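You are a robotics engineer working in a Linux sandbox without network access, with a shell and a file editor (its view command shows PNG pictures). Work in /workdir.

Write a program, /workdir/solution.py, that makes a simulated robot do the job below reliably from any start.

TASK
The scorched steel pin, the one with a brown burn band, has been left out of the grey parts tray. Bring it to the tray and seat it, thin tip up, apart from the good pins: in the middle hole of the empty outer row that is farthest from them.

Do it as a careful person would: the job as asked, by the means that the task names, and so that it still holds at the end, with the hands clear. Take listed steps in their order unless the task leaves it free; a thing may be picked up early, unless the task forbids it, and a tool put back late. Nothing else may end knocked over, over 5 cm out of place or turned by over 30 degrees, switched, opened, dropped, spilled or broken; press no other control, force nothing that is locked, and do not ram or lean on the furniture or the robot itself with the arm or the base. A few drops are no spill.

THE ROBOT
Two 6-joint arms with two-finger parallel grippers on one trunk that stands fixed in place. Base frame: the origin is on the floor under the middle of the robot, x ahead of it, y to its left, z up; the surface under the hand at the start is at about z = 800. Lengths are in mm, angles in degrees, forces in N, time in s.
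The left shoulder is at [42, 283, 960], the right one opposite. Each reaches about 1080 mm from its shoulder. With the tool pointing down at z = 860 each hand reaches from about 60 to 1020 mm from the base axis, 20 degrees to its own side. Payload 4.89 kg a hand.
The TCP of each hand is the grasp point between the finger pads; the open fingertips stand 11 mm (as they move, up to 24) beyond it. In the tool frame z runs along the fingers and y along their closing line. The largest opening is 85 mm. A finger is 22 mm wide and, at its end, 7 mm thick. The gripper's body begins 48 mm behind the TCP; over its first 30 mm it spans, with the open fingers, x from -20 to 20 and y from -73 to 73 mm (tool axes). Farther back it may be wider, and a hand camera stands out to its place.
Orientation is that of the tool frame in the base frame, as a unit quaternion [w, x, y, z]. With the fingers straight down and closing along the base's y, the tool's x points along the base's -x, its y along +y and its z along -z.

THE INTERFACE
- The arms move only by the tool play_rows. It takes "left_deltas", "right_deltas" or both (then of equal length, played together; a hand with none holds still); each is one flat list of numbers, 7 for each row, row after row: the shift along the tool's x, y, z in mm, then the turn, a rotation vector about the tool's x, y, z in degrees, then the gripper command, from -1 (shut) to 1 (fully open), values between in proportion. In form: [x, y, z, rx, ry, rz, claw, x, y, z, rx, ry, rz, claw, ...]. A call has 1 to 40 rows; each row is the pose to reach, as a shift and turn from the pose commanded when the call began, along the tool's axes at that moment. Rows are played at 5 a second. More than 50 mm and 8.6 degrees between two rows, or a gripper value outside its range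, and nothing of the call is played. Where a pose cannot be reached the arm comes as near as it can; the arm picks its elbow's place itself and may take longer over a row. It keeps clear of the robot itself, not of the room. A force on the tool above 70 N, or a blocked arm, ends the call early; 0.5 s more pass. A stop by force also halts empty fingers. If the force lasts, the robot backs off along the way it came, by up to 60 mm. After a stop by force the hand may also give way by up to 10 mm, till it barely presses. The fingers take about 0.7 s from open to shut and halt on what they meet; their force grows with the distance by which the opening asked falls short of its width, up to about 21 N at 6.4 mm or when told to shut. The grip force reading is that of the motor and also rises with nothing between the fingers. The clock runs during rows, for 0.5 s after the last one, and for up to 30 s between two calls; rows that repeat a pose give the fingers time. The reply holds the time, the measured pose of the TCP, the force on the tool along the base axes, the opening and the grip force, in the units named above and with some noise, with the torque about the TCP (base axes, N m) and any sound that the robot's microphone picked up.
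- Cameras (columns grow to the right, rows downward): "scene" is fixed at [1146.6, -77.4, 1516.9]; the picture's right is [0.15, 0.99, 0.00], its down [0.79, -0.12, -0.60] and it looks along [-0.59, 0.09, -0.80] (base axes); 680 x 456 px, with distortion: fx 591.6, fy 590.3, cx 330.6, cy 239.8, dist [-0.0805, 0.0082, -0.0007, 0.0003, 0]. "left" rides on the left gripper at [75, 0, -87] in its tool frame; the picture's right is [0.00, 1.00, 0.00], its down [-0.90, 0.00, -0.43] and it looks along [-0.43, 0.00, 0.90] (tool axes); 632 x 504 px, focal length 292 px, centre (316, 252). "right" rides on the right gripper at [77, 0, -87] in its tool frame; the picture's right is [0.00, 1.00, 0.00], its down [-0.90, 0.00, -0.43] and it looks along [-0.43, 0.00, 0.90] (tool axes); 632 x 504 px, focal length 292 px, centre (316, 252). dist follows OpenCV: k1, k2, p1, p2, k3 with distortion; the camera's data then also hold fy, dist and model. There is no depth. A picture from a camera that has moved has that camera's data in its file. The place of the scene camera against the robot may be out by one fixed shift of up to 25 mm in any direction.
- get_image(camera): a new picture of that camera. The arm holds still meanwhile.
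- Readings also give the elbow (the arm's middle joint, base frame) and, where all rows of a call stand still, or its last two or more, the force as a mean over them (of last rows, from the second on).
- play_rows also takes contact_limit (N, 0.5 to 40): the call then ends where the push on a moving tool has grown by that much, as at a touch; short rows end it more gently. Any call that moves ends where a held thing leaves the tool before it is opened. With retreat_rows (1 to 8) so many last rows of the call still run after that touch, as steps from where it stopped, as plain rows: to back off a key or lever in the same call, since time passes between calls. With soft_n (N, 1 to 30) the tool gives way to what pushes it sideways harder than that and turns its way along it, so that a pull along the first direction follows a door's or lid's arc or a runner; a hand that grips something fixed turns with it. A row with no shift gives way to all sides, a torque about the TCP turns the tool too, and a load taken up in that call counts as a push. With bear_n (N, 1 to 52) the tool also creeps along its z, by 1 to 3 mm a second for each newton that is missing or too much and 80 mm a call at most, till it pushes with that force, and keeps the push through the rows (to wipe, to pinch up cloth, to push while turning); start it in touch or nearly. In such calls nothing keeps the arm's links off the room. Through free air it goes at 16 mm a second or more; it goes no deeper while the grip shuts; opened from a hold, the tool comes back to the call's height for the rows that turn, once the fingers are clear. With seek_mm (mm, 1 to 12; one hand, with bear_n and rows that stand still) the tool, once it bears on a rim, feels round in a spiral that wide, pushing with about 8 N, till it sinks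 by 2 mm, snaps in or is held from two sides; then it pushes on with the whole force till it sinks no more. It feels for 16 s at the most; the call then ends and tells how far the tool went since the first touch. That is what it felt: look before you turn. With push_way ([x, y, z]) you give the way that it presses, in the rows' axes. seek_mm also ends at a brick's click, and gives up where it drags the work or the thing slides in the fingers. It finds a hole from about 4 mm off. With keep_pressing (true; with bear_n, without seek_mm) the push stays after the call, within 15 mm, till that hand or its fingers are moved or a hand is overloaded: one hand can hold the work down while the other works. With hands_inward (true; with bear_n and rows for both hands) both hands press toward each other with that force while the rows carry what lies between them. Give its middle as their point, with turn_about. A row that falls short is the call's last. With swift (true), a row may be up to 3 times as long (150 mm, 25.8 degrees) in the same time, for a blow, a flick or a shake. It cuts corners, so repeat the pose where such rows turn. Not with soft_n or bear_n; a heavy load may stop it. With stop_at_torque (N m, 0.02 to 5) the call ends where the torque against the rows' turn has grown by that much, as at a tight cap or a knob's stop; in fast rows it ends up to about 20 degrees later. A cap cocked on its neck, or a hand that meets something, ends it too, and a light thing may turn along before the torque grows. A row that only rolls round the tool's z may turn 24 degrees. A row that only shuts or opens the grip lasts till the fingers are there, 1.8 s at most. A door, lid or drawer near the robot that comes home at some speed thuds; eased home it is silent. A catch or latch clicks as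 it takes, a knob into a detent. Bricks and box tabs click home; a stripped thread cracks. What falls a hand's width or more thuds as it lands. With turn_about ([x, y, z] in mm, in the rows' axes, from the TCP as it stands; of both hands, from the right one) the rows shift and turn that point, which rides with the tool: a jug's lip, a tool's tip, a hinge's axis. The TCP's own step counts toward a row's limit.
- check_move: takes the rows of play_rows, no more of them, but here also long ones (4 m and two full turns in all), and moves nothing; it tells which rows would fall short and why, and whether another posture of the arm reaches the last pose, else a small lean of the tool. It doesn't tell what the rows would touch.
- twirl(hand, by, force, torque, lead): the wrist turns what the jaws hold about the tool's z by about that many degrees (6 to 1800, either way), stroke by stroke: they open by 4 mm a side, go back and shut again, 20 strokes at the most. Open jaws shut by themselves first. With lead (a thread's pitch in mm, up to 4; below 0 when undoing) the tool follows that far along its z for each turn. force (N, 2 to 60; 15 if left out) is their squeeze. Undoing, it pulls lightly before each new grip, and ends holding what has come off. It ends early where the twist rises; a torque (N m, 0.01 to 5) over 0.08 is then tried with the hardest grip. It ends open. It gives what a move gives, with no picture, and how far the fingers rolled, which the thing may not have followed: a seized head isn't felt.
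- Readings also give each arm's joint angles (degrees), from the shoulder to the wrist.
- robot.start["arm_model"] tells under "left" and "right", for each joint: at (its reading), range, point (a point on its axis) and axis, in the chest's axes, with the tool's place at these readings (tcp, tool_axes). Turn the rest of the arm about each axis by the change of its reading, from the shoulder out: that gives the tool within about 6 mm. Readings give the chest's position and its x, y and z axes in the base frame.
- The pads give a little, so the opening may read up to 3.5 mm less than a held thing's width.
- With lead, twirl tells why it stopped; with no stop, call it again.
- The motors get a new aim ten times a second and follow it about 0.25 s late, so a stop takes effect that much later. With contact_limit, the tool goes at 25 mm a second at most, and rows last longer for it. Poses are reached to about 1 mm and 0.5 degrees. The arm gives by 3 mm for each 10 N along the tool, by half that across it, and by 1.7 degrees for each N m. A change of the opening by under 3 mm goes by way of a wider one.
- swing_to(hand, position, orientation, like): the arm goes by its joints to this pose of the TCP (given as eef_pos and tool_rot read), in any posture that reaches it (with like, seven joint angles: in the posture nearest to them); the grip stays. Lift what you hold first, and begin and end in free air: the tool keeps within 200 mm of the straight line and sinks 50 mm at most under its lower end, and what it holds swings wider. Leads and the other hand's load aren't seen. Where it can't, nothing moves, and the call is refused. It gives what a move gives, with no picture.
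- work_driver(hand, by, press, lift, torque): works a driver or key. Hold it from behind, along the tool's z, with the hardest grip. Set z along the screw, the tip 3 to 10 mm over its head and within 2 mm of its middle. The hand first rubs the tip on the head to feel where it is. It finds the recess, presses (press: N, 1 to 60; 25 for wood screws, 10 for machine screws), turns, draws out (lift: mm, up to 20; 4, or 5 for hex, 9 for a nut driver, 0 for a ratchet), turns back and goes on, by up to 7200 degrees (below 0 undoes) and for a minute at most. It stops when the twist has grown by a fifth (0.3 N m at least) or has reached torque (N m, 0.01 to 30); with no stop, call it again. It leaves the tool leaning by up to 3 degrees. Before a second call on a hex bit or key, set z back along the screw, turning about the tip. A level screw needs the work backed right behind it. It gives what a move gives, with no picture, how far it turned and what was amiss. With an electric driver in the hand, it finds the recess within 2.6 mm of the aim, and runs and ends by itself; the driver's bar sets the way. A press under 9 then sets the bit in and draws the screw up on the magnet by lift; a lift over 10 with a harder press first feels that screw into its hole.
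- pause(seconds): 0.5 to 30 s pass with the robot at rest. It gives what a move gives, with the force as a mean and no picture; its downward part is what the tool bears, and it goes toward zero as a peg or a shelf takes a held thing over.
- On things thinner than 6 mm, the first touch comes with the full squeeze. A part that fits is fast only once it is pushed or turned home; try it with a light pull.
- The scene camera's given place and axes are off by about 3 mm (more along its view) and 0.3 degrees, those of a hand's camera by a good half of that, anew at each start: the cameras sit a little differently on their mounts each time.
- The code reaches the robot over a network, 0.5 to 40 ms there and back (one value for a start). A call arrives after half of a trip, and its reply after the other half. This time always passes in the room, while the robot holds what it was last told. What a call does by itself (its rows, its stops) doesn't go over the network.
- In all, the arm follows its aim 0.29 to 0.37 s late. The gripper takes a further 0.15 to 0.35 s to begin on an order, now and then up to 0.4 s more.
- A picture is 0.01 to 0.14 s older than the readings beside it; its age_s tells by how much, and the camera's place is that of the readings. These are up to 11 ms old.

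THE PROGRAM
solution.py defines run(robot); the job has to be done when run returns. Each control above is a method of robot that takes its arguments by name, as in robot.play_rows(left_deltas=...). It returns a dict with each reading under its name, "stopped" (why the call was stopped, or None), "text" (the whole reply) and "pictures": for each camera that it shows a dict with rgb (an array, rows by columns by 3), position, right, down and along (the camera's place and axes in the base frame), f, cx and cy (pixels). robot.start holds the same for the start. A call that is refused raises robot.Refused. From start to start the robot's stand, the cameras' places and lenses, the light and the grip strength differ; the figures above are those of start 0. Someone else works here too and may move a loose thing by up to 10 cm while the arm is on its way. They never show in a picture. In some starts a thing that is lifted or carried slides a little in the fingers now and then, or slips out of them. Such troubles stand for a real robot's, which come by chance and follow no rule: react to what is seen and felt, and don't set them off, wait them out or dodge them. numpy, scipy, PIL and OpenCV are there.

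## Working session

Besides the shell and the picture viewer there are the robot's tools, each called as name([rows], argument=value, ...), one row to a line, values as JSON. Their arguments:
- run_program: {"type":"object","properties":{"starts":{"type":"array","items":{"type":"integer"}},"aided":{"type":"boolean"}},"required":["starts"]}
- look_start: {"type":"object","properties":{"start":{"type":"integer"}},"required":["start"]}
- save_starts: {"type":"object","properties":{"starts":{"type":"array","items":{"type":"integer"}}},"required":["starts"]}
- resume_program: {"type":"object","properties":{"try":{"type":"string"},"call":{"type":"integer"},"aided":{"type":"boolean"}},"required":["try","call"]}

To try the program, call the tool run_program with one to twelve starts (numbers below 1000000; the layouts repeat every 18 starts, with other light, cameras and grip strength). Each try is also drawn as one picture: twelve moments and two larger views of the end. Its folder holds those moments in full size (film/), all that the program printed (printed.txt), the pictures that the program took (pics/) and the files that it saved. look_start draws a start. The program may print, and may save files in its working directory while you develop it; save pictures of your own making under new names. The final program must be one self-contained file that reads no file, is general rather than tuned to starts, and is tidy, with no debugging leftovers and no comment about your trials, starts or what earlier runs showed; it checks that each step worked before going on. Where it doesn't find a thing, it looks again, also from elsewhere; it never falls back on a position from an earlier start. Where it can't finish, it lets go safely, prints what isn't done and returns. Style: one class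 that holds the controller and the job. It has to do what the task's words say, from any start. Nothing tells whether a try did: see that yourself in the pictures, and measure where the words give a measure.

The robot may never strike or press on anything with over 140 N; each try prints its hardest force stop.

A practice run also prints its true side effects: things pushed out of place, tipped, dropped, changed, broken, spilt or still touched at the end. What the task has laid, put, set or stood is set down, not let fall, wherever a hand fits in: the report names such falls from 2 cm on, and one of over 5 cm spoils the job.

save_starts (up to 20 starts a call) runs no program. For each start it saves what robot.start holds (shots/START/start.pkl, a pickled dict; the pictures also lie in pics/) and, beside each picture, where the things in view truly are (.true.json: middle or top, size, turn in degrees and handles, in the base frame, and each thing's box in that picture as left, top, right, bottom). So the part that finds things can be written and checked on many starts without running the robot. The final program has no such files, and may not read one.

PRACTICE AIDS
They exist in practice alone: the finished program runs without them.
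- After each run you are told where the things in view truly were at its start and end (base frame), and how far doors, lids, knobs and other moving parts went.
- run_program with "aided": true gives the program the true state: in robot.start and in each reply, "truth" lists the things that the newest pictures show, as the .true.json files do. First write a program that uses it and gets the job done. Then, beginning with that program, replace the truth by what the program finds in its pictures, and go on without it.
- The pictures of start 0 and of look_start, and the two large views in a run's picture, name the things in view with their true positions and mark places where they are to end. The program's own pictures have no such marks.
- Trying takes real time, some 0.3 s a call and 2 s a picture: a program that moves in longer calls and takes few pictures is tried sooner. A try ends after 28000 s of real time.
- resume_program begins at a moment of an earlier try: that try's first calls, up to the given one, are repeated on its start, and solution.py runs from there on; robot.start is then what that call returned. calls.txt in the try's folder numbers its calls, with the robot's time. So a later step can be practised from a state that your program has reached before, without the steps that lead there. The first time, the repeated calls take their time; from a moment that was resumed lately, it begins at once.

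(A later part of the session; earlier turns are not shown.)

```bash
cd /workdir && sed -n 420,800p solution_clean.py
```

```text
                place, axes = self.upright_pose(spot + 25 * UP, azimuth)
                if self.is_free(place, axes):
                    self.travel(place, axes)
                    self.measure_held_pin(self.look())
                    return
        raise RuntimeError("there is no room to turn the pin upright")

    def bring_to_goal(self):
        """Carry the pin along the open bench to before the goal, and make sure the tray is still there."""
        for _ in range(3):
            before = self.tray.origin - 65 * heading(self.tray.yaw) + 14 * UP
            self.travel(*self.upright_pose(before, self.seating_azimuth()))
            view = self.look()
            self.measure_held_pin(view)
            if self.update_tray(view):
                return
            self.find_tray()
        raise RuntimeError("the tray doesn't show where it was found")

    def line_up(self, azimuth):
        """Hold the pin's foot just over the goal, judging both from the same picture."""
        for _ in range(4):
            self.settle(*self.upright_pose(self.tray.origin + 7 * UP, azimuth), 0.6)
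            view = self.look()
            self.measure_held_pin(view)
            if not self.update_tray(view):
                raise RuntimeError("the tray doesn't show where it was found")
            pin = self.held_pin()
            if np.linalg.norm((pin.foot - self.tray.origin)[:2]) < 0.7 and pin.axis[2] > np.cos(np.radians(1.5)):
                return

    def depth(self):
        return self.tray.origin[2] - self.held_pin().foot[2]

    def insert(self):
        """Lower the pin to the hole's floor; where it lands on the rim, line up again and feel for the hole."""
        azimuth = self.seating_azimuth()
        self.travel(*self.upright_pose(self.tray.origin + 14 * UP, azimuth))
        for feel in (False, False, True, True):
            self.line_up(azimuth)
            bottom = self.pose()[0] - (HOLE_DEPTH + 5 - self.depth()) * UP
            touched = self.move(bottom, step=1.2, contact_limit=6)
            if feel and self.depth() < 8:
                place, axes = self.pose()
                self.play([(place, axes)] * 2, bear_n=10, seek_mm=4, push_way=(axes.T @ -UP).tolist())
            if touched and 5 < self.depth() < HOLE_DEPTH - 2.5:
                self.move(np.append(self.pose()[0][:2], bottom[2]), step=1.0, contact_limit=10, soft_n=3)
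            if self.depth() > 9:
                return
            self.move(self.pose()[0] + (self.depth() + 8) * UP, step=3)
        raise RuntimeError("the pin didn't go into the hole")

    def release(self):
        self.last_seen = self.tray.origin + (BAND_MIDDLE - HOLE_DEPTH) * UP
        self.held = None
        self.set_opening(PICK_OPENING)
        place, axes = self.pose()
        self.move(place - 35 * axes[:, 2] + 3 * UP, step=8)

    def is_seated(self):
        """Look whether the pin stands free, tip up, on the floor of the goal hole."""
        axes = hand_axes(self.seating_azimuth(), 90 - GRIP_LEAN, 180)
        for back in (70, 45):
            self.travel(self.tray.origin + 35 * UP - back * axes[:, 2], axes, PICK_OPENING)
            view = self.look()
            if self.update_tray(view):
                seated = SimpleNamespace(foot=self.tray.origin - HOLE_DEPTH * UP, axis=UP)
                pin = self.fit_pin(view, seated, heading(0.0), (4, 0.5, 0.5), (1.5, 1.5))
                if pin.match > 0.55 and np.linalg.norm(pin.foot - seated.foot) < 3.5:
                    return True
        return False

    # ---------------------------------------------------------------- moving

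    def pose(self, hand="left"):
        w, x, y, z = self.state[f"{hand}_tool_rot"]
        return np.array(self.state[f"{hand}_eef_pos"], float), Rotation.from_quat([x, y, z, w]).as_matrix()

    def origin_of_rows(self, hand):
        """Rows count from the measured pose, unless the arm has fallen short of its last aim."""
        (place, axes), (aim_place, aim_axes) = self.pose(hand), self.aim[hand]
        near = np.linalg.norm(place - aim_place) < 8 and np.linalg.norm(rotation_vector(axes.T @ aim_axes)) < 3
        return (place, axes) if near else (aim_place, aim_axes)

    def play(self, poses, hand="left", **options):
        """Play the poses as rows. Returns whether a touch that was asked for ended them."""
        claw = 2 * self.opening / FULL_OPENING - 1 if hand == "left" else 1.0
        for first in range(0, len(poses), 40):
            place, axes = self.origin_of_rows(hand)
            rows = [[*axes.T @ (p - place), *rotation_vector(axes.T @ a), claw] for p, a in poses[first:first + 40]]
            self.state = self.robot.play_rows(**{f"{hand}_deltas": np.ravel(rows).tolist()}, **options)
            stopped = self.state["stopped"]
            self.aim[hand] = self.pose(hand) if stopped or "bear_n" in options else poses[first + len(rows) - 1]
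            if self.held is not None:
                self.last_seen = self.held_pin().foot + BAND_MIDDLE * self.held_pin().axis
                if self.state["left_width"] < max(2.5, self.held.width - 12) or "left the tool" in (stopped or ""):
                    self.held = None
                    self.last_seen[2] = self.bench_z
                    raise RuntimeError("the pin slipped out of the fingers")
            if stopped and not options:
                raise RuntimeError(stopped)
            if stopped:
                return True
        return False

    def follow(self, waypoints, step=30.0, hand="left", **options):
        """Go in straight lines through the waypoints. Returns whether a touch that was asked for ended the move."""
        place, axes = self.origin_of_rows(hand)
        poses = []
        for next_place, next_axes in waypoints:
            shift, swing = next_place - place, rotation_vector(axes.T @ next_axes)
            count = int(np.ceil(max(np.linalg.norm(shift) / step, np.linalg.norm(swing) / 7.5, 0.1)))
            poses += [(place + shift * k / count, axes @ rotation(swing * k / count)) for k in range(1, count + 1)]
            place, axes = next_place, next_axes
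        if self.play(poses + poses[-1:], hand, **options):
            return True
        reached_place, reached_axes = self.pose(hand)
        if np.linalg.norm(reached_place - place) > 8 or np.linalg.norm(rotation_vector(axes.T @ reached_axes)) > 3:
            raise RuntimeError("the arm fell short of its aim")
        return False

    def move(self, place, axes=None, hand="left", **options):
        return self.follow([(place, self.pose(hand)[1] if axes is None else axes)], hand=hand, **options)

    def settle(self, place, axes, tolerance):
        """A short move, repeated until the hand is there."""
        for _ in range(3):
            at_place, at_axes = self.pose()
            if np.linalg.norm(at_place - place) < tolerance and np.linalg.norm(rotation_vector(at_axes.T @ axes)) < 0.7:
                return
            self.move(place, axes, step=8)

    def set_opening(self, opening):
        self.opening = opening
        self.play([self.origin_of_rows("left")] * 5)

    def travel(self, place, axes, opening=None):
        """Go to a pose by a way that keeps clear of things, rising over them only as far as it must."""
        start_place, start_axes = self.pose()
        opening = self.opening if opening is None else opening
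        widest = max(opening, self.state["left_width"])
        step = 30.0 if self.held is None else 20.0
        top = max(start_place[2], place[2])
        for level in (-np.inf, top, top + 20, top + 50, top + 100, top + 180):
            ends = [(np.append(p[:2], max(p[2], level)), a) for p, a in ((start_place, start_axes), (place, axes))]
            way = self.way_between(*ends, widest, step)
            if way is not None:
                if level > start_place[2] + 1:
                    self.move(*ends[0], step=step)
                self.opening = opening
                self.follow(way + [(place, axes)], step)
                return
        raise RuntimeError("there is no free way for the arm")

    def way_between(self, start, end, opening, step):
        """Poses from start to end, turning as the joints' ranges allow, or None if something is in the way."""
        first, last = self.joints_for(*start, margin=0.0), self.joints_for(*end, margin=0.0)
        if first is None or last is None:
            return None
        count = int(np.ceil(max(np.linalg.norm(end[0] - start[0]) / (0.9 * step), np.abs(last - first).max() / 6, 1)))
        for straight in (True, False):
            way = []
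            for share in np.arange(1, count + 1) / count:
                joints = first + share * (last - first)
                place, axes = self.forward(joints)[:2]
                if straight:
                    place = start[0] + share * (end[0] - start[0])
                if not self.is_free(place, axes, opening, seed=joints):
                    break
                way.append((place, axes))
            else:
                return way[:-1] + [end]
        return None

    # ---------------------------------------------------------------- the arm and what is in its way

    def forward(self, joints):
        """The tool's pose at these joint angles, with a point on each joint's axis and that axis."""
        turned, shift, points, axes = np.eye(3), np.zeros(3), [], []
        for point, axis, angle in zip(self.arm.points, self.arm.axes, joints - self.arm.home):
            points.append(turned @ point + shift)
            axes.append(turned @ axis)
            turned = turned @ rotation(axis * angle)
            shift = points[-1] - turned @ point
        return turned @ self.arm.tcp + shift, turned @ self.arm.tool, np.array(points), np.array(axes)

    def joints_for(self, place, axes, seed=None, margin=4.0):
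        """Joint angles for a pose in the arm's starting posture, clear of limits and singular poses, or None."""
        joints = np.array(self.arm.home if seed is None else seed)
        for _ in range(40):
            at_place, at_axes, points, spins = self.forward(joints)
            miss = np.concatenate([place - at_place, 200 * np.radians(rotation_vector(axes @ at_axes.T))])
            if np.linalg.norm(miss) < 0.2:
                if seed is None:
                    joints[5] = (joints[5] + 180) % 360 - 180
                inside = np.all((joints > self.arm.limits[:, 0] + margin) & (joints < self.arm.limits[:, 1] - margin))
                return joints if inside and joints[2] > 4 * margin and abs(joints[4] - 90) < 85 - 4 * margin else None
            jacobian = np.vstack([np.cross(spins, at_place - points).T, 200 * spins.T])
            change = np.degrees(jacobian.T @ np.linalg.solve(jacobian @ jacobian.T + 25 * np.eye(6), miss))
            joints += change * min(1.0, 15 / np.abs(change).max())
        return None

    def plate(self):
        return SimpleNamespace(middle=self.hole_at(self.tray, ((ROWS - 1) / 2, 0)), yaw=self.tray.yaw,
                               half=PLATE_HALF, top=self.tray.origin[2])

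    def obstacles(self):
        boxes = [SimpleNamespace(middle=np.array([DOORWAY_X + 1000, y + 1000 * np.sign(y), 0]), yaw=0.0,
                                 half=np.array([1000, 1000]), top=3000.0) for y in DOORWAY_Y]
        if self.rack is not None:
            boxes.append(self.rack)
        if self.tray is not None:
            plate, first = self.plate(), self.tray.first_filled_row
            boxes += [plate, SimpleNamespace(middle=plate.middle, yaw=plate.yaw, half=HANDLES_HALF, top=plate.top),
                      SimpleNamespace(middle=self.hole_at(self.tray, ((first + ROWS - 1) / 2, 0)), yaw=plate.yaw,
                                      half=np.array([(ROWS - first) * ROW_PITCH, COLUMNS * COLUMN_PITCH]) / 2,
                                      top=plate.top + PIN_LENGTH - HOLE_DEPTH + 5)]
        return boxes

    def clearance(self, points):
        gaps = points[:, 2] - self.bench_z
        for box in self.obstacles():
            beside, above = box_distance(box, points), points[:, 2] - box.top
            gaps = np.minimum(gaps, np.hypot(np.maximum(beside, 0), np.maximum(above, 0))
                              + np.minimum(np.maximum(beside, above), 0))
        return gaps

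    @staticmethod
    def hand_shape(opening):
        """Balls (x, y, z in the tool's frame, radius) that cover the fingers, the body, the camera and the wrist."""
        tip, half = finger_reach(opening), opening / 2
        balls = [(x, side * (half + y), tip - back, 2.0) for x in (-PAD_HALF, 0, PAD_HALF) for side in (-1, 1)
                 for y, back in ((0, 0), (7, 0), (8, 10), (9, 20), (11, 30), (14, 38), (24, 50))]
        balls += [(x, side * y, z, 5.0) for x in (-19, 19) for side in (-1, 1)
                  for y, z in ((half + 30, -40), (68, -55), (68, -75), (30, -50))]
        balls += [(x, y, z, 4.0) for x in (-60, 62, 102) for y in (-20, 0, 20) for z in (-75, -118)]
        return np.array(balls + [(0, 0, z, 48.0) for z in (-110, -150, -195, -240, -260)])

    def is_free(self, place, axes, opening=None, with_pin=True, seed=None):
        """Whether the arm reaches the pose with the hand, the held pin and its links clear of things."""
        balls = self.hand_shape(self.state["left_width"] if opening is None else opening)
        if with_pin and self.held is not None:
            balls = np.vstack([balls, [(*self.held.foot + s * self.held.axis, 9.0) for s in (5, 25, 45, 62)]])
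        if np.any(self.clearance(place + balls[:, :3] @ axes.T) < balls[:, 3]):
            return False
        joints = self.joints_for(place, axes, seed, 4.0 if seed is None else 2.0)
        if joints is None:
            return False
        points, spins = self.forward(joints)[2:]
        links = np.vstack([np.linspace(points[2], points[3], 6), np.linspace(points[3], points[4], 3),
                           np.linspace(points[4], points[5], 3), points[3] + 20 * unit(points[3] - points[4]),
                           points[4] - 20 * unit(points[5] - points[4])])
        return bool(np.all(self.clearance(links) > 60))

    # ---------------------------------------------------------------- pictures

    def look(self, camera="left", fingers_as_marks=False):
        picture = self.robot.get_image(camera=camera)["pictures"][camera]
        view = self.view_of(picture, None if camera == "scene" else self.state[f"{camera}_width"])
        if camera == "left":
            if fingers_as_marks:
                self.sight_fingertips(view)
            if self.picture_shifts:
                view.centre += np.median(self.picture_shifts, axis=0)
            self.update_rack(view)
        return view

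    def sight_fingertips(self, view):
        """Note how far the fingertips show from where they should: the camera sits a little off on its mount."""
        place, axes = self.pose()
        half, tip = view.opening / 2, finger_reach(view.opening)
        offsets = np.arange(-12, 12.1, 0.25)

        def darkening(marks, way, shift):
            pixels = self.project(view, place + np.array(marks) @ axes.T) + shift + offsets[:, None, None] * way
            drop = (self.sample(view.tone, pixels - way) - self.sample(view.tone, pixels + way)).mean(axis=1)
            return offsets[np.argmax(drop)] * way, drop.max()

        down, clarity = darkening([(9.8, side * (half + y), tip) for side in (-1, 1) for y in (1.5, 3, 4.5)],
                                  np.array([0.0, 1.0]), 0.0)
        sides = [darkening([(x, side * half, tip) for x in (7, 4, 1, -2, -5)], np.array([side, 0.0]), down)
                 for side in (-1, 1)]
        if min(clarity, sides[0][1], sides[1][1]) > 0.15 and abs(sides[0][0][0] - sides[1][0][0]) < 4.5:
            self.picture_shifts.append(down + (sides[0][0] + sides[1][0]) / 2)

    @staticmethod
    def view_of(picture, opening=None):
        """A picture with maps of its brightness and brownness; opening is that of a hand camera's fingers."""
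        rgb = cv2.GaussianBlur(picture["rgb"].astype(np.float32), (0, 0), 0.6)
        light = rgb.mean(axis=2)
        return SimpleNamespace(
            light=light, tone=np.log(light + 8.0), opening=opening,
            brown=np.log((rgb[..., 0] + 12.0) / (rgb[..., 2] + 12.0)),
            place=np.array(picture["position"], float),
            axes=np.array([picture["right"], picture["down"], picture["along"]], float),
            focal=np.array([picture["f"], picture.get("fy", picture["f"])], float),
            centre=np.array([picture["cx"], picture["cy"]], float),
            dist=np.array(picture.get("dist", np.zeros(5)), float))

    @staticmethod
    def project(view, points):
        """Pixels of base-frame points; those out of the lens's field land outside the picture."""
        x, y, z = np.moveaxis((points - view.place) @ view.axes.T, -1, 0)
        z = np.maximum(z, 1e-3)
        x, y = np.clip(x / z, -1.3, 1.3), np.clip(y / z, -1.3, 1.3)
        if view.dist.any():
            k1, k2, p1, p2, k3 = view.dist
            r2 = x * x + y * y
            capped = np.minimum(r2, 0.8)
            gain = 1 + capped * (k1 + capped * (k2 + capped * k3))
            x, y = (x * gain + 2 * p1 * x * y + p2 * (r2 + 2 * x * x),
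                    y * gain + 2 * p2 * x * y + p1 * (r2 + 2 * y * y))
        return np.stack([x, y], axis=-1) * view.focal + view.centre

    @staticmethod
    def on_level(view, pixels, z):
        """Where the pixels' rays meet the level z."""
        flat = ((pixels - view.centre) / view.focal).reshape(-1, 1, 2)
        flat = cv2.undistortPoints(flat, np.eye(3), view.dist).reshape(-1, 2)
        rays = np.column_stack([flat, np.ones(len(flat))]) @ view.axes
        return view.place + rays * ((z - view.place[2]) / np.minimum(rays[:, 2:], -1e-3))

    @staticmethod
    def sample(image, pixels):
        flat = pixels.reshape(-1, 2).astype(np.float32)
        table = np.resize(flat, (len(flat) // 1024 + 1, 1024, 2))
        values = cv2.remap(image, table, None, cv2.INTER_LINEAR, borderMode=cv2.BORDER_REPLICATE)
        return values.ravel()[:len(flat)].reshape(pixels.shape[:-1])

    @staticmethod
    def in_sight(view, pixels):
        """Whether pixels lie in the picture and not on the camera's own gripper."""
        u, v = pixels[..., 0], pixels[..., 1]
        height, width = view.light.shape
        seen = (u > 1) & (u < width - 2) & (v > 1) & (v < height - 2)
        if view.opening is None:
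            return seen
        aside, below = np.abs(u - view.centre[0]) - 1.15 * view.opening, v - view.centre[1]
        finger = (below > 18) & (aside > -3) & (aside < 50 + 3 * np.maximum(below - 75, 0))
        return seen & ~finger & (below < 178)

    @staticmethod
    def peaks(image, size, least, most):
        """(column, row) of the strongest local maxima."""
        rows, columns = np.nonzero((image >= cv2.dilate(image, np.ones((size, size)))) & (image > least))
        best = np.argsort(-image[rows, columns])[:most]
        return np.column_stack([columns[best], rows[best]]).astype(float)

    # ---------------------------------------------------------------- seeing the pin

    @staticmethod
    def facing(view, foot, axis):
        """Across the pin: the way to the camera, the way sideways, and the camera's distance from the axis."""
        away = view.place - foot
        away = away - axis * np.sum(away * axis, axis=-1, keepdims=True)
        toward = unit(away)
        return toward, np.cross(axis, toward), np.linalg.norm(away, axis=-1)

    def pin_likeness(self, view, foot, axis):
        """For each pose, how clearly a black tip, a brown band and a steel body show there (1: clearly)."""
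        toward, side, _ = self.facing(view, foot, axis)

        def mean(image, along, out, across):
            spots = np.array([(s, out, y) for s in along for y in across], float)
            points = foot[:, None] + spots @ np.stack([axis, toward, side], axis=1)
            return self.sample(image, self.project(view, points)).mean(axis=1)

        tip, band, body = (53, 57, 61), (31, 35, 39), (18, 21, 24)
        dark = mean(view.tone, tip, 0, (0,))
        brown = mean(view.brown, band, 5, (-3, 0, 3))
        beside_tip = [mean(view.tone, tip, 0, (y,)) for y in (-4.5, 4.5)]
        beside_band = [mean(view.brown, band, 0, (y,)) for y in (-9, 9)]
        cues = np.array([
            (np.minimum(*beside_tip) - dark) / 0.8,
            (mean(view.tone, body, 5, (-3, 0, 3)) - dark) / 0.7,
            (brown - mean(view.brown, body, 5, (-3, 0, 3))) / 0.25,
            (brown - np.mean(beside_band, axis=0)) / 0.25])
        return 0.8 * np.minimum(cues.min(axis=0), 1.5) + 0.2 * np.minimum(cues, 2.5).mean(axis=0)

    def pin_edges(self, view, foot, axis):
        """For each pose, points on the pin's outlines, with outward steps of one pixel and their kinds."""
```

```bash
cd /workdir && sed -n 800,1100p solution_clean.py; cat dev/wrap.py
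```

```text
        """For each pose, points on the pin's outlines, with outward steps of one pixel and their kinds."""
        toward, side, distance = self.facing(view, foot, axis)
        end_on = np.sum((view.place - foot) * axis, axis=-1)
        points, tangents, outward, kinds = [], [], [], []

        def radial(angle):
            return np.cos(angle)[..., None] * toward + np.sin(angle)[..., None] * side

        for radius, places, kind in ((TIP_RADIUS, (53, 56, 59, 62), "tip"), (BAND_RADIUS, (33, 38), "band"),
                                     (PIN_RADIUS, (4, 11, 18), "steel")):
            for sign in (-1, 1):
                out = radial(sign * np.arccos(np.minimum(radius / distance, 1.0)))
                for along in places:
                    points.append(foot + along * axis + radius * out)
                    tangents.append(axis)
                    outward.append(out)
                    kinds.append(kind)
        for along, radius, way, far, kind in (
                (TIP_TO, TIP_RADIUS, 1, end_on > PIN_LENGTH, "tip"), (TIP_FROM, TIP_RADIUS, -1, False, "tip"),
                (BAND_TO, PIN_RADIUS, 1, False, "band"), (BAND_FROM, PIN_RADIUS, -1, False, "band"),
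                (FOOT_BEVEL, PIN_RADIUS, -1, end_on < 0, "steel")):
            for angle in np.radians([-40, -20, 0, 20, 40]):
                out = radial(angle + np.pi * np.broadcast_to(far, distance.shape))
                points.append(foot + along * axis + radius * out)
                tangents.append(np.cross(axis, out))
                outward.append(way * axis)
                kinds.append(kind)
        points, tangents, outward = (np.stack(part, axis=1) for part in (points, tangents, outward))
        normals = unit(np.cross(tangents, points - view.place))
        normals *= np.sign(np.sum(normals * outward, axis=-1, keepdims=True))
        pixel = np.linalg.norm(self.project(view, points + normals) - self.project(view, points), axis=-1)
        return points, normals / np.maximum(pixel, 0.1)[..., None], np.array(kinds)

    def edge_contrast(self, view, inner, outer, kinds, level=None):
        """Contrast from inner to outer pixels (last index: edge point), positive if it suits the edge's kind."""
        light_in, light_out = self.sample(view.light, inner), self.sample(view.light, outer)
        rise = (light_out - light_in) / (20.0 + ((light_in + light_out) / 2 if level is None else level))
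        browner = self.sample(view.brown, inner) - self.sample(view.brown, outer)
        return np.where(kinds == "tip", rise, np.where(kinds == "band", 2.0 * browner, 1.5 * np.abs(rise)))

    def outline_match(self, view, foot, axis, reach=1.5):
        """For each pose, the share of the pin's outlines that the picture bears out."""
        points, steps, kinds = self.pin_edges(view, foot, axis)
        inner, outer = (self.project(view, points + sign * reach * steps) for sign in (-1, 1))
        return np.tanh(self.edge_contrast(view, inner, outer, kinds) / 0.4).mean(axis=1)

    def fit_pin(self, view, pin, side, shift_play, turn_play, start=None):
        """Fit the pin to the picture's edges. Its plays (axis, side, third direction) say how far it may be off."""
        frame = np.array([pin.axis, side, np.cross(pin.axis, side)])
        play = np.concatenate([shift_play, np.radians(turn_play)])
        middle = pin.foot + BAND_MIDDLE * pin.axis
        foot, axis = (start or pin).foot, (start or pin).axis
        change = np.concatenate([frame @ (foot + BAND_MIDDLE * axis - middle), frame[1:] @ np.cross(pin.axis, axis)])
        for reach in (4.0, 3.0, 2.0, 2.0, 1.5, 1.5):
            points, steps, kinds = self.pin_edges(view, foot[None], axis[None])
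            points, steps = points[0], steps[0]
            offsets = np.arange(-reach, reach + 0.01, 0.25)
            probes = points + offsets[:, None, None] * steps
            level = self.sample(view.light, self.project(view, probes)).mean(axis=0)
            contrast = self.edge_contrast(view, self.project(view, probes - steps),
                                          self.project(view, probes + steps), kinds, level)
            strength = np.maximum(contrast.max(axis=0), 1e-6)
            crest = np.maximum(contrast - 0.8 * strength, 0) + 1e-12
            miss = offsets @ crest / crest.sum(axis=0)
            weight = np.tanh(strength / 0.3) / np.sqrt(1 + (2.0 * miss / reach) ** 2)
            slope = steps / np.sum(steps * steps, axis=1, keepdims=True)
            lever = points - foot - BAND_MIDDLE * axis
            jacobian = np.hstack([slope @ frame.T, np.cross(lever, slope) @ frame[1:].T])
            change += np.linalg.lstsq(np.vstack([jacobian * weight[:, None], np.diag(1 / play)]),
                                      np.concatenate([miss * weight, -change / play]), rcond=None)[0]
            axis = Rotation.from_rotvec(change[3:] @ frame[1:]).apply(pin.axis)
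            foot = middle + change[:3] @ frame - BAND_MIDDLE * axis
        return SimpleNamespace(foot=foot, axis=axis, match=self.outline_match(view, foot[None], axis[None])[0])

    def spot_pin(self, view):
        """The scorched pin, lying or standing on the bench or the tray, or None."""
        blobs = np.vstack([
            self.peaks(cv2.GaussianBlur(view.brown, (0, 0), size) - cv2.GaussianBlur(view.brown, (0, 0), 3 * size),
                       4 * size + 1, 0.04, 30) for size in (2, 5)])
        blobs = blobs[self.in_sight(view, blobs)]
        if not len(blobs):
            return None
        rests = [(self.bench_z, False, False), (self.bench_z, True, False)]
        if self.tray is not None:
            top = self.tray.origin[2]
            rests += [(top, False, True), (top, True, True), (top - HOLE_DEPTH, True, True)]
        nudges = np.array([(x, y, 0) for x in (-2.5, 0, 2.5) for y in (-2.5, 0, 2.5)])
        best = None
        for z, standing, on_tray in rests:
            bands = self.on_level(view, blobs, z + (BAND_MIDDLE if standing else PIN_RADIUS))
            if standing:
                bands += 0.8 * PIN_RADIUS * unit((bands - view.place) * [1, 1, 0])
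            keep = np.all((bands[:, :2] > WORK_AREA[0]) & (bands[:, :2] < WORK_AREA[1]), axis=1)
            if self.tray is not None:
                outside = box_distance(self.plate(), bands)
                keep &= outside < 5 if on_tray else outside > -15
            if not keep.any():
                continue
            axes = UP[None] if standing else heading(np.arange(0, 360, 6.0))
            bands = (bands[keep, None] + nudges).reshape(-1, 3)
            bands, axes = np.repeat(bands, len(axes), axis=0), np.tile(axes, (len(bands), 1))
            feet = bands - BAND_MIDDLE * axes
            likeness = self.pin_likeness(view, feet, axes)
            for index in np.argsort(-likeness)[:3]:
                if likeness[index] < 0.3:
                    break
                pin = self.refit_pin(view, SimpleNamespace(foot=feet[index], axis=axes[index], standing=standing))
                clear = pin.match > 0.6 and self.pin_likeness(view, pin.foot[None], pin.axis[None])[0] > 0.4
                if clear and (best is None or pin.match > best.match):
                    best = pin
        return best

    def refit_pin(self, view, pin):
        """Fit a pin that lies or stands at a known height."""
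        if pin.standing:
            fitted = self.fit_pin(view, pin, heading(0.0), (0.3, 5, 5), (0.5, 0.5))
        else:
            fitted = self.fit_pin(view, pin, np.cross(UP, pin.axis), (5, 5, 0.1), (0.2, 10))
        fitted.standing = pin.standing
        return fitted

    def fit_held_pin(self, view, expected, closing):
        """The pin between the pads, allowing for its having slid or swung there."""
        across = np.cross(expected.axis, closing)
        grid = np.stack(np.meshgrid(np.arange(-12, 12.1, 2), np.arange(-6, 6.1, 0.75), np.arange(-16, 16.1, 2),
                                    (-1.2, 0, 1.2)), axis=-1).reshape(-1, 4)
        slide, shift, swing, aside = np.hsplit(grid, 4)
        axes = np.cos(np.radians(swing)) * expected.axis + np.sin(np.radians(swing)) * across
        feet = (expected.foot + (BAND_MIDDLE + slide) * expected.axis + shift * across + aside * closing
                - BAND_MIDDLE * axes)
        score = self.outline_match(view, feet, axes, 2.0) - 0.004 * np.linalg.norm(grid, axis=1)
        best = np.argmax(score)
        start = SimpleNamespace(foot=feet[best], axis=axes[best])
        return self.fit_pin(view, expected, closing, (2.5, 2, 2.5), (4, 0.3), start)

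    # ---------------------------------------------------------------- seeing the tray and the rack

    def dark_discs(self, view, z):
        """Middles of the round dark openings that show on the level z."""
        step = 0.8
        low, high = np.maximum(WORK_AREA[0], view.place[:2] - 420), np.minimum(WORK_AREA[1], view.place[:2] + 420)
        x, y = np.meshgrid(np.arange(low[0], high[0], step), np.arange(low[1], high[1], step), indexing="ij")
        points = np.stack([x, y, np.full_like(x, z)], axis=-1)
        pixels = self.project(view, points)
        tone = self.sample(view.tone, pixels)
        core = cv2.GaussianBlur(tone, (0, 0), 2.2 / step)
        smooth = cv2.GaussianBlur(tone, (0, 0), 1.2 / step)
        ring = np.array([np.roll(smooth, np.round(way[:2] * 10.0 / step).astype(int), axis=(0, 1))
                         for way in heading(np.arange(0, 360, 45.0))])
        contrast = np.where(self.in_sight(view, pixels), (ring.min(axis=0) + ring.mean(axis=0)) / 2 - core, 0)
        contrast[ring.min(axis=0) - core < 0.15] = 0
        found = self.peaks(contrast.astype(np.float32), 15, 0.35, 300).astype(int)
        middles = points[found[:, 1], found[:, 0]]
        if not len(middles):
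            return middles
        ways, radii = heading(np.arange(0, 360, 15.0)), np.arange(2.0, 9.5, 0.25)
        for _ in range(2):
            pixels = self.project(view, middles[:, None, None] + ways[:, None] * radii[:, None])
            light = self.sample(view.light, pixels)
            dark = np.median(light[..., :6], axis=(1, 2))[:, None, None]
            lit = np.percentile(light[..., -4:], 30, axis=(1, 2))[:, None, None]
            rims = radii[0] + 0.25 * np.cumprod(light < dark + 0.35 * (lit - dark), axis=2).sum(axis=2)
            middles = middles + 2 * rims @ ways / len(ways)
        whole = self.in_sight(view, pixels[:, :, -8]).all(axis=1)
        return middles[whole & (rims.std(axis=1) < 1.3) & (np.abs(rims.mean(axis=1) - 6.2) < 1.6)]

    @staticmethod
    def hole_at(tray, cells):
        """Middles of the holes' mouths; a cell is (row from the goal's row, column from the middle)."""
        return tray.origin + (np.asarray(cells) * [ROW_PITCH, COLUMN_PITCH]) @ level_axes(tray.yaw)

    def fit_lattice(self, view, discs, tray):
        """Fit the tray's pose to the discs, working outward from its origin. Returns it with the cells seen."""
        pixels, rays = self.project(view, discs), discs - view.place
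        cells = np.zeros((0, 2))
        for reach in (50, 90, 150, 250, 400, 400):
            flat = view.place + rays * ((tray.origin[2] - CHAMFER - view.place[2]) / rays[:, 2:])
            local = (flat - tray.origin) @ level_axes(tray.yaw).T
            nearest = np.round(local / [ROW_PITCH, COLUMN_PITCH])
            near = ((np.linalg.norm(local - nearest * [ROW_PITCH, COLUMN_PITCH], axis=1) < 4.0)
                    & (np.linalg.norm(local, axis=1) < reach))
            if near.sum() < 4:
                continue
            cells = nearest[near]
            steep = (-unit(rays[near])[:, 2:]) ** 2

            def misses(pose, cells=cells, seen=pixels[near], steep=steep):
                bores = self.hole_at(SimpleNamespace(origin=pose[:3], yaw=pose[3]), cells) - CHAMFER * UP
                return np.append(steep * (self.project(view, bores) - seen), (pose[2] - discs[0, 2] - CHAMFER) / 8)

            pose = least_squares(misses, [*tray.origin, tray.yaw], loss="soft_l1", f_scale=0.4).x
            tray = SimpleNamespace(origin=pose[:3], yaw=pose[3])
        return tray, cells

    def spot_tray(self, view):
        """The tray, with its origin on the goal: the middle hole of the outer row farthest from the good pins."""
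        discs = self.dark_discs(view, self.bench_z + TRAY_HEIGHT - CHAMFER)
        gaps = discs[:, None, :2] - discs[None, :, :2]
        lengths = np.linalg.norm(gaps, axis=2)
        steps = gaps[np.abs(lengths - COLUMN_PITCH) < 3.0]
        if len(steps) < 2 * COLUMNS:
            return None
        yaw = np.degrees(np.angle(np.sum((steps[:, 0] + 1j * steps[:, 1]) ** 2))) / 2 + 90.0
        seed = discs[np.argmax((lengths < 70).sum(axis=1))]
        tray, cells = self.fit_lattice(view, discs, SimpleNamespace(origin=seed + CHAMFER * UP, yaw=yaw))
        if len(cells) < COLUMNS:
            return None
        grid = np.stack(np.meshgrid(np.arange(-ROWS, ROWS + 1), np.arange(-COLUMNS, COLUMNS + 1), indexing="ij"), -1)
        holes = self.hole_at(tray, grid)
        evidence = self.hole_evidence(view, holes)
        round_ones = (cells[:, :1] == grid[:, 0, 0]).sum(axis=0)
        rows = np.flatnonzero(((evidence > 0.5).sum(axis=1) >= COLUMNS - 4) & (round_ones >= 2))
        if len(rows) < 2:
            return None
        windows = np.convolve(evidence[rows].sum(axis=0), np.ones(COLUMNS), "valid")
        first = np.argmax(windows)
        if windows[first] - np.delete(windows, first).max() < 1.5:
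            return None
        span = slice(first, first + COLUMNS)
        filled = self.holds_pin(view, holes[:, span].reshape(-1, 3)).reshape(-1, COLUMNS).sum(axis=1)
        if filled.max() < 3:
            return None
        inward = 1 if np.argmax(filled) > rows.mean() else -1
        row = rows[0] if inward > 0 else rows[-1]
        if not 0 < row < len(grid) - 1 or evidence[row - inward, span].sum() > -3 or filled[row] > 2:
            return None
        return SimpleNamespace(origin=holes[row, first + COLUMNS // 2], yaw=(tray.yaw + 90.0 * (1 - inward)) % 360,
                               first_filled_row=min(np.abs(np.flatnonzero(filled >= 3) - row).min(), ROWS - 3))

    def hole_evidence(self, view, holes):
        """Per place, from 1 (a hole shows) to -1 (a plain surface shows); 0 where it is out of sight."""
        ways = heading(np.arange(0, 360, 45.0))
        bores = holes[..., None, :] - 0.5 * CHAMFER * UP
        ring = self.project(view, bores + 10.0 * ways)
        contrast = (np.percentile(self.sample(view.tone, ring), 10, axis=-1)
                    - self.sample(view.tone, self.project(view, bores + 2.0 * ways)).mean(axis=-1))
        return np.clip(contrast / 0.15 - 1.5, -1, 1) * self.in_sight(view, ring).all(axis=-1)

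    def holds_pin(self, view, holes):
        """Whether a pin's black tip shows above each hole."""
        tips = holes[:, None] + (np.array([53.0, 57.0, 61.0]) - HOLE_DEPTH)[:, None] * UP
        side = self.facing(view, holes, UP)[1][:, None]
        pixels = [self.project(view, tips + offset * side) for offset in (0.0, -4.5, 4.5)]
        tip, left, right = (self.sample(view.tone, spots) for spots in pixels)
        return ((np.minimum(left, right) - tip).min(axis=1) > 0.4) & self.in_sight(view, pixels[0]).all(axis=1)

    def update_tray(self, view):
        """Refine the tray's pose from a close view. Returns whether its holes still show where they belong."""
        discs = self.dark_discs(view, self.tray.origin[2] - CHAMFER)
        tray, cells = self.fit_lattice(view, discs, self.tray)
        if len(cells) < max(COLUMNS, 0.6 * len(discs)) or np.linalg.norm(tray.origin - self.tray.origin) > 9:
            return False
        if np.sum((cells[:, 0] < 0) | (np.abs(cells[:, 1]) > COLUMNS // 2)) > 1:
            return False
        rim = [(0, column) for column in range(-6, 7)] + [(row, end) for row in (1, 2) for end in (-6, 6)]
        evidence = self.hole_evidence(view, self.hole_at(tray, rim))
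        if np.sum(evidence[:COLUMNS] > 0) < 3 or np.sum(evidence[[0, *range(COLUMNS - 1, COLUMNS + 4)]] < -0.5) > 1:
            return False
        self.tray.origin, self.tray.yaw = tray.origin, tray.yaw
        return True

    def update_rack(self, view):
        """Keep the blue rack's outline up to date: it covers the places that show blue both low and high."""
        pixels = [self.project(view, self.floor + (self.bench_z + z) * UP) for z in (3.0, RACK_HEIGHT)]
        seen = self.in_sight(view, pixels[0]) & self.in_sight(view, pixels[1])
        blue = np.maximum(*(self.sample(view.brown, spots) for spots in pixels)) < -0.55
        self.blue_floor[seen] = blue[seen]
        filled = cv2.morphologyEx(self.blue_floor, cv2.MORPH_CLOSE, np.ones((7, 7), np.uint8))
        count, labels, stats, _ = cv2.connectedComponentsWithStats(filled)
        if count > 1 and stats[1:, cv2.CC_STAT_AREA].max() > 100:
            cells = self.floor[labels == 1 + np.argmax(stats[1:, cv2.CC_STAT_AREA])]
            middle, size, yaw = cv2.minAreaRect(cells[:, :2].astype(np.float32))
            self.rack = SimpleNamespace(middle=np.append(middle, 0.0), yaw=yaw, half=np.array(size) / 2 + 3,
                                        top=self.bench_z + RACK_HEIGHT)


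def run(robot):
    PinSeater(robot).run()


# ---- development logging ----
import time as _time, traceback as _tb
_LOG=[]
def _fmt(x):
    if isinstance(x,SimpleNamespace): return '{'+' '.join(f'{k}={_fmt(v)}' for k,v in vars(x).items() if k not in('axes','level_axes','way') and np.size(v)<5)+'}' if not hasattr(x,'tone') else 'view'
    if isinstance(x,np.ndarray): return str(np.round(x,2 if np.abs(x).max()<=1 else 1).tolist()).replace(' ','') if x.size<5 else 'A'
    if isinstance(x,float): return f'{x:.2f}'
    return str(x)[:60]
def _wrap(name):
    f=getattr(PinSeater,name)
    def g(self,*a,**k):
        t0=_time.process_time()
        try: r=f(self,*a,**k)
        except Exception as e:
            _LOG.append(f"{self.state['t']} {name} !! {e}"); raise
        x=''
        if name in('measure_held_pin','insert','line_up'): x=_fmt(self.held)+' foot-goal '+_fmt(self.held_pin().foot-self.tray.origin)
        if name in('update_tray','find_tray'): x=_fmt(self.tray)+' rack '+_fmt(self.rack)
        if name=='look': x=f"{a} {k} n={self.robot.n} w={self.state['left_width']} shifts={[_fmt(s) for s in self.picture_shifts[-2:]] if k else ''} "+self.robot.tr
        if name=='play': x=f"n={self.robot.n} rows={len(a[0])} {k} at {self.state['left_eef_pos']} F{self.state['left_wrist_force']} w{self.state['left_width']} q7 {self.state['left_joint angles'][-1]} {(self.state['stopped'] or '')[:70]}"
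        _LOG.append(f"{self.state['t']} {name} -> {_fmt(r)} {x} [{_time.process_time()-t0:.1f}s]"); return r
    setattr(PinSeater,name,g)
for _n in 'look play spot_pin spot_tray find_tray choose_grip close_in fit_held_pin measure_held_pin update_tray line_up insert is_seated lay_down'.split(): _wrap(_n)
class _R:
    def __init__(s,r): s.r=r; s.start=r.start; s.Refused=r.Refused; s.n=0; s.tr=''
    def play_rows(s,**k): s.n+=1; return s.r.play_rows(**k)
    def get_image(s,**k):
        s.n+=1; r=s.r.get_image(**k)
        s.tr=' '.join(f"TRUE {t['centre']} {t.get('yaw')} {t.get('tilt')}" for t in r.get('truth',[]) if t['name']=='scorched pin'); return r
def _setup(robot): pass
#SETUP
def run(robot):
    r=_R(robot)
    try:
        _setup(r); PinSeater(r).run()
    except Exception: print(_tb.format_exc()); raise
    finally: open('log.txt','w').write('\n'.join(_LOG))
```

```bash
cd /workdir && ls runs/007_start3 runs/007_start3/film && cut -c1-230 runs/007_start1/log.txt
```

```text
runs/007_start3:
calls.txt
film
film.png
log.txt
pics
printed.txt
solution.py

runs/007_start3/film:
00_0s.png
01_7s.png
02_20s.png
03_27s.png
04_38s.png
05_45s.png
06_56s.png
07_62s.png
08_75s.png
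09_81s.png
10_93s.png
11_95s.png
1.7 play -> False n=1 rows=5 {} at [598.8, 273.6, 1125.9] F[-0.6, -0.3, -0.1] w85.3 q7 1.3  [0.0s]
6.4 play -> False n=2 rows=20 {} at [860.1, -87.7, 990.6] F[0.5, -0.6, -0.4] w85.3 q7 9.3  [0.0s]
6.4 look -> view () {} n=3 w=85.3 shifts=  [0.1s]
6.4 spot_tray -> {origin=[925.1,-178.9,837.6] yaw=0.97 first_filled_row=6}  [0.4s]
6.4 find_tray -> None {origin=[925.1,-178.9,837.6] yaw=0.97 first_filled_row=6} rack None [0.6s]
6.4 spot_pin -> None  [0.1s]
6.4 spot_pin -> {foot=[872.7,91.7,806.0] axis=[-1.0,-0.04,0.0] match=0.7994354 standing=False}  [0.4s]
10.2 play -> False n=4 rows=10 {} at [864.7, 88.9, 918.2] F[0.5, -0.7, 0.8] w85.3 q7 13.8  [0.0s]
10.2 look -> view () {} n=5 w=85.3 shifts=  [0.0s]
10.2 spot_pin -> {foot=[879.7,96.9,806.0] axis=[-1.0,0.0,0.0] match=0.8374215 standing=False}  [0.7s]
10.2 choose_grip -> {rank=0 place=[837.9,97.0,827.3] width=12.00 opening=32.00 along=36.50 for_seating=True}  [0.0s]
13.8 play -> False n=6 rows=11 {} at [836.0, 97.1, 862.3] F[0.3, -0.8, 0.3] w31.9 q7 13.7  [0.0s]
13.8 look -> view () {'fingers_as_marks': True} n=7 w=31.9 shifts=['[-5.4,-2.0]']  [0.1s]
13.8 spot_pin -> {foot=[879.9,100.4,805.9] axis=[-1.0,-0.01,0.0] match=0.83945125 standing=False}  [0.3s]
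13.8 choose_grip -> {rank=0 place=[838.1,99.9,827.3] width=12.00 opening=32.00 along=36.50 for_seating=True}  [0.0s]
15.4 play -> False n=8 rows=3 {} at [838.6, 100.5, 849.9] F[0.3, -0.3, -0.4] w31.9 q7 13.9  [0.0s]
16.4 play -> False n=9 rows=2 {} at [838.2, 99.1, 848.7] F[0.8, 0.0, 0.6] w31.9 q7 14.0  [0.0s]
18.2 play -> False n=10 rows=6 {'contact_limit': 4} at [837.7, 99.9, 831.9] F[0.1, -1.0, 0.5] w31.9 q7 14.0  [0.0s]
20.7 play -> True n=11 rows=18 {'contact_limit': 3} at [837.0, 99.5, 825.7] F[0.3, -0.3, 0.4] w31.9 q7 14.0 stopped in row 10 (left hand): the force on the tool changed by as muc [0.0s]
21.7 play -> False n=12 rows=2 {} at [839.2, 99.7, 827.9] F[0.1, 0.3, 0.3] w31.9 q7 14.0  [0.0s]
21.7 look -> view () {'fingers_as_marks': True} n=13 w=31.9 shifts=['[-5.4,-2.0]', '[-5.4,-2.0]']  [0.1s]
22.9 play -> False n=14 rows=2 {} at [836.3, 100.0, 826.8] F[0.1, 0.5, -0.2] w31.9 q7 13.9  [0.0s]
23.9 play -> False n=15 rows=2 {} at [836.6, 98.6, 828.8] F[0.1, -0.2, 0.2] w31.9 q7 14.5  [0.0s]
24.9 play -> False n=16 rows=2 {} at [836.6, 100.1, 826.5] F[0.6, -0.3, -0.4] w31.9 q7 14.5  [0.0s]
24.9 close_in -> {foot=[878.4,100.2,806.0] axis=[-1.0,-0.01,0.0] match=0.80044264 standing=False}  [0.1s]
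27.2 play -> False n=17 rows=5 {} at [836.6, 100.1, 826.4] F[-0.4, 0.5, 0.7] w12.1 q7 14.4  [0.0s]
28.8 play -> False n=18 rows=5 {} at [836.7, 100.4, 852.4] F[0.1, -0.4, -0.5] w12.1 q7 14.4  [0.0s]
35.0 play -> False n=19 rows=27 {} at [801.0, 24.3, 865.8] F[0.1, 0.4, 0.0] w12.1 q7 160.6  [0.0s]
35.0 look -> view () {} n=20 w=12.1 shifts=  [0.1s]
35.0 fit_held_pin -> {foot=[815.6,10.0,821.8] axis=[-0.0,0.0,1.0] match=0.86659235}  [0.6s]
35.0 measure_held_pin -> None {foot=[-27.6,-0.0,39.9] axis=[0.86,-0.0,-0.51] width=12.10} foot-goal [-109.5,188.9,-15.8] [0.6s]
39.0 play -> False n=21 rows=13 {} at [851.1, -161.8, 896.0] F[-0.2, 0.6, -0.6] w12.1 q7 153.7  [0.0s]
39.0 look -> view () {} n=22 w=12.1 shifts=  [0.1s]
39.0 fit_held_pin -> {foot=[860.4,-180.8,851.9] axis=[-0.0,0.01,1.0] match=0.792527}  [0.6s]
39.0 measure_held_pin -> None {foot=[-27.4,0.0,40.2] axis=[0.86,-0.0,-0.51] width=12.10} foot-goal [-64.8,-1.6,14.4] [0.6s]
39.0 update_tray -> True {origin=[924.3,-176.5,837.5] yaw=0.71 first_filled_row=6} rack {middle=[814.5,221.0,0.0] yaw=90.00 half=[54.0,37.5] top=825.00} [0.3s]
41.9 play -> False n=23 rows=6 {} at [916.1, -159.3, 895.9] F[-0.3, 0.1, -1.0] w12.1 q7 151.6  [0.0s]
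42.9 play -> False n=24 rows=2 {} at [914.8, -158.0, 888.8] F[0.6, 0.4, -0.4] w12.1 q7 151.6  [0.0s]
42.9 look -> view () {} n=25 w=12.1 shifts=  [0.1s]
42.9 fit_held_pin -> {foot=[923.4,-176.5,843.1] axis=[0.01,-0.01,1.0] match=0.8825874}  [0.6s]
42.9 measure_held_pin -> None {foot=[-28.0,0.3,40.6] axis=[0.86,-0.0,-0.51] width=12.10} foot-goal [-0.7,0.1,6.3] [0.6s]
42.9 update_tray -> True {origin=[924.2,-176.5,837.4] yaw=0.69 first_filled_row=6} rack {middle=[814.5,221.0,0.0] yaw=90.00 half=[54.0,37.5] top=825.00} [0.4s]
42.9 line_up -> None {foot=[-28.0,0.3,40.6] axis=[0.86,-0.0,-0.51] width=12.10} foot-goal [-0.6,0.1,6.4] [1.1s]
46.8 play -> True n=26 rows=24 {'contact_limit': 6} at [914.5, -156.8, 881.5] F[2.4, 0.5, 1.3] w12.1 q7 151.7 stopped in row 11 (left hand): the force on the tool changed by as muc [0.0s]
48.2 play -> False n=27 rows=4 {} at [914.5, -158.2, 890.2] F[0.0, -0.8, -0.4] w12.1 q7 151.9  [0.0s]
49.2 play -> False n=28 rows=2 {} at [915.3, -157.9, 890.0] F[-0.9, -0.1, -0.9] w12.1 q7 151.5  [0.0s]
50.3 play -> False n=29 rows=2 {} at [915.4, -157.8, 888.7] F[0.9, -0.2, -0.7] w12.1 q7 151.7  [0.0s]
50.3 look -> view () {} n=30 w=12.1 shifts=  [0.1s]
50.3 fit_held_pin -> {foot=[924.5,-176.8,843.1] axis=[-0.0,-0.0,1.0] match=0.87799513}  [0.6s]
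50.3 measure_held_pin -> None {foot=[-28.4,0.4,40.9] axis=[0.86,-0.0,-0.51] width=12.10} foot-goal [0.3,-0.2,6.1] [0.6s]
50.3 update_tray -> True {origin=[924.3,-176.4,837.4] yaw=0.68 first_filled_row=6} rack {middle=[814.5,221.0,0.0] yaw=90.00 half=[54.0,37.5] top=825.00} [0.3s]
50.3 line_up -> None {foot=[-28.4,0.4,40.9] axis=[0.86,-0.0,-0.51] width=12.10} foot-goal [0.2,-0.3,6.2] [1.1s]
56.5 play -> True n=31 rows=24 {'contact_limit': 6} at [915.3, -156.9, 866.6] F[0.7, -0.9, 1.9] w12.1 q7 151.7 stopped in row 23 (left hand): the force on the tool changed by as muc [0.0s]
56.5 insert -> None {foot=[-28.4,0.4,40.9] axis=[0.86,-0.0,-0.51] width=12.10} foot-goal [0.2,0.5,-15.9] [2.2s]
58.8 play -> False n=32 rows=5 {} at [915.3, -156.9, 866.6] F[-0.5, -0.5, -1.1] w31.5 q7 151.7  [0.0s]
60.6 play -> False n=33 rows=6 {} at [900.9, -130.4, 887.7] F[-0.3, -0.7, -0.5] w31.5 q7 150.5  [0.0s]
61.9 play -> False n=34 rows=3 {} at [898.1, -121.6, 908.0] F[-1.0, -0.4, -0.3] w31.5 q7 150.9  [0.0s]
61.9 look -> view () {} n=35 w=31.5 shifts=  [0.1s]
61.9 update_tray -> True {origin=[923.9,-176.2,837.3] yaw=0.63 first_filled_row=6} rack {middle=[814.5,221.0,0.0] yaw=90.00 half=[54.0,37.5] top=825.00} [0.5s]
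61.9 is_seated -> True  [0.7s]
64.5 play -> False n=36 rows=7 {} at [751.0, -120.6, 999.5] F[0.3, -0.8, 0.0] w31.5 q7 153.7  [0.0s]
```

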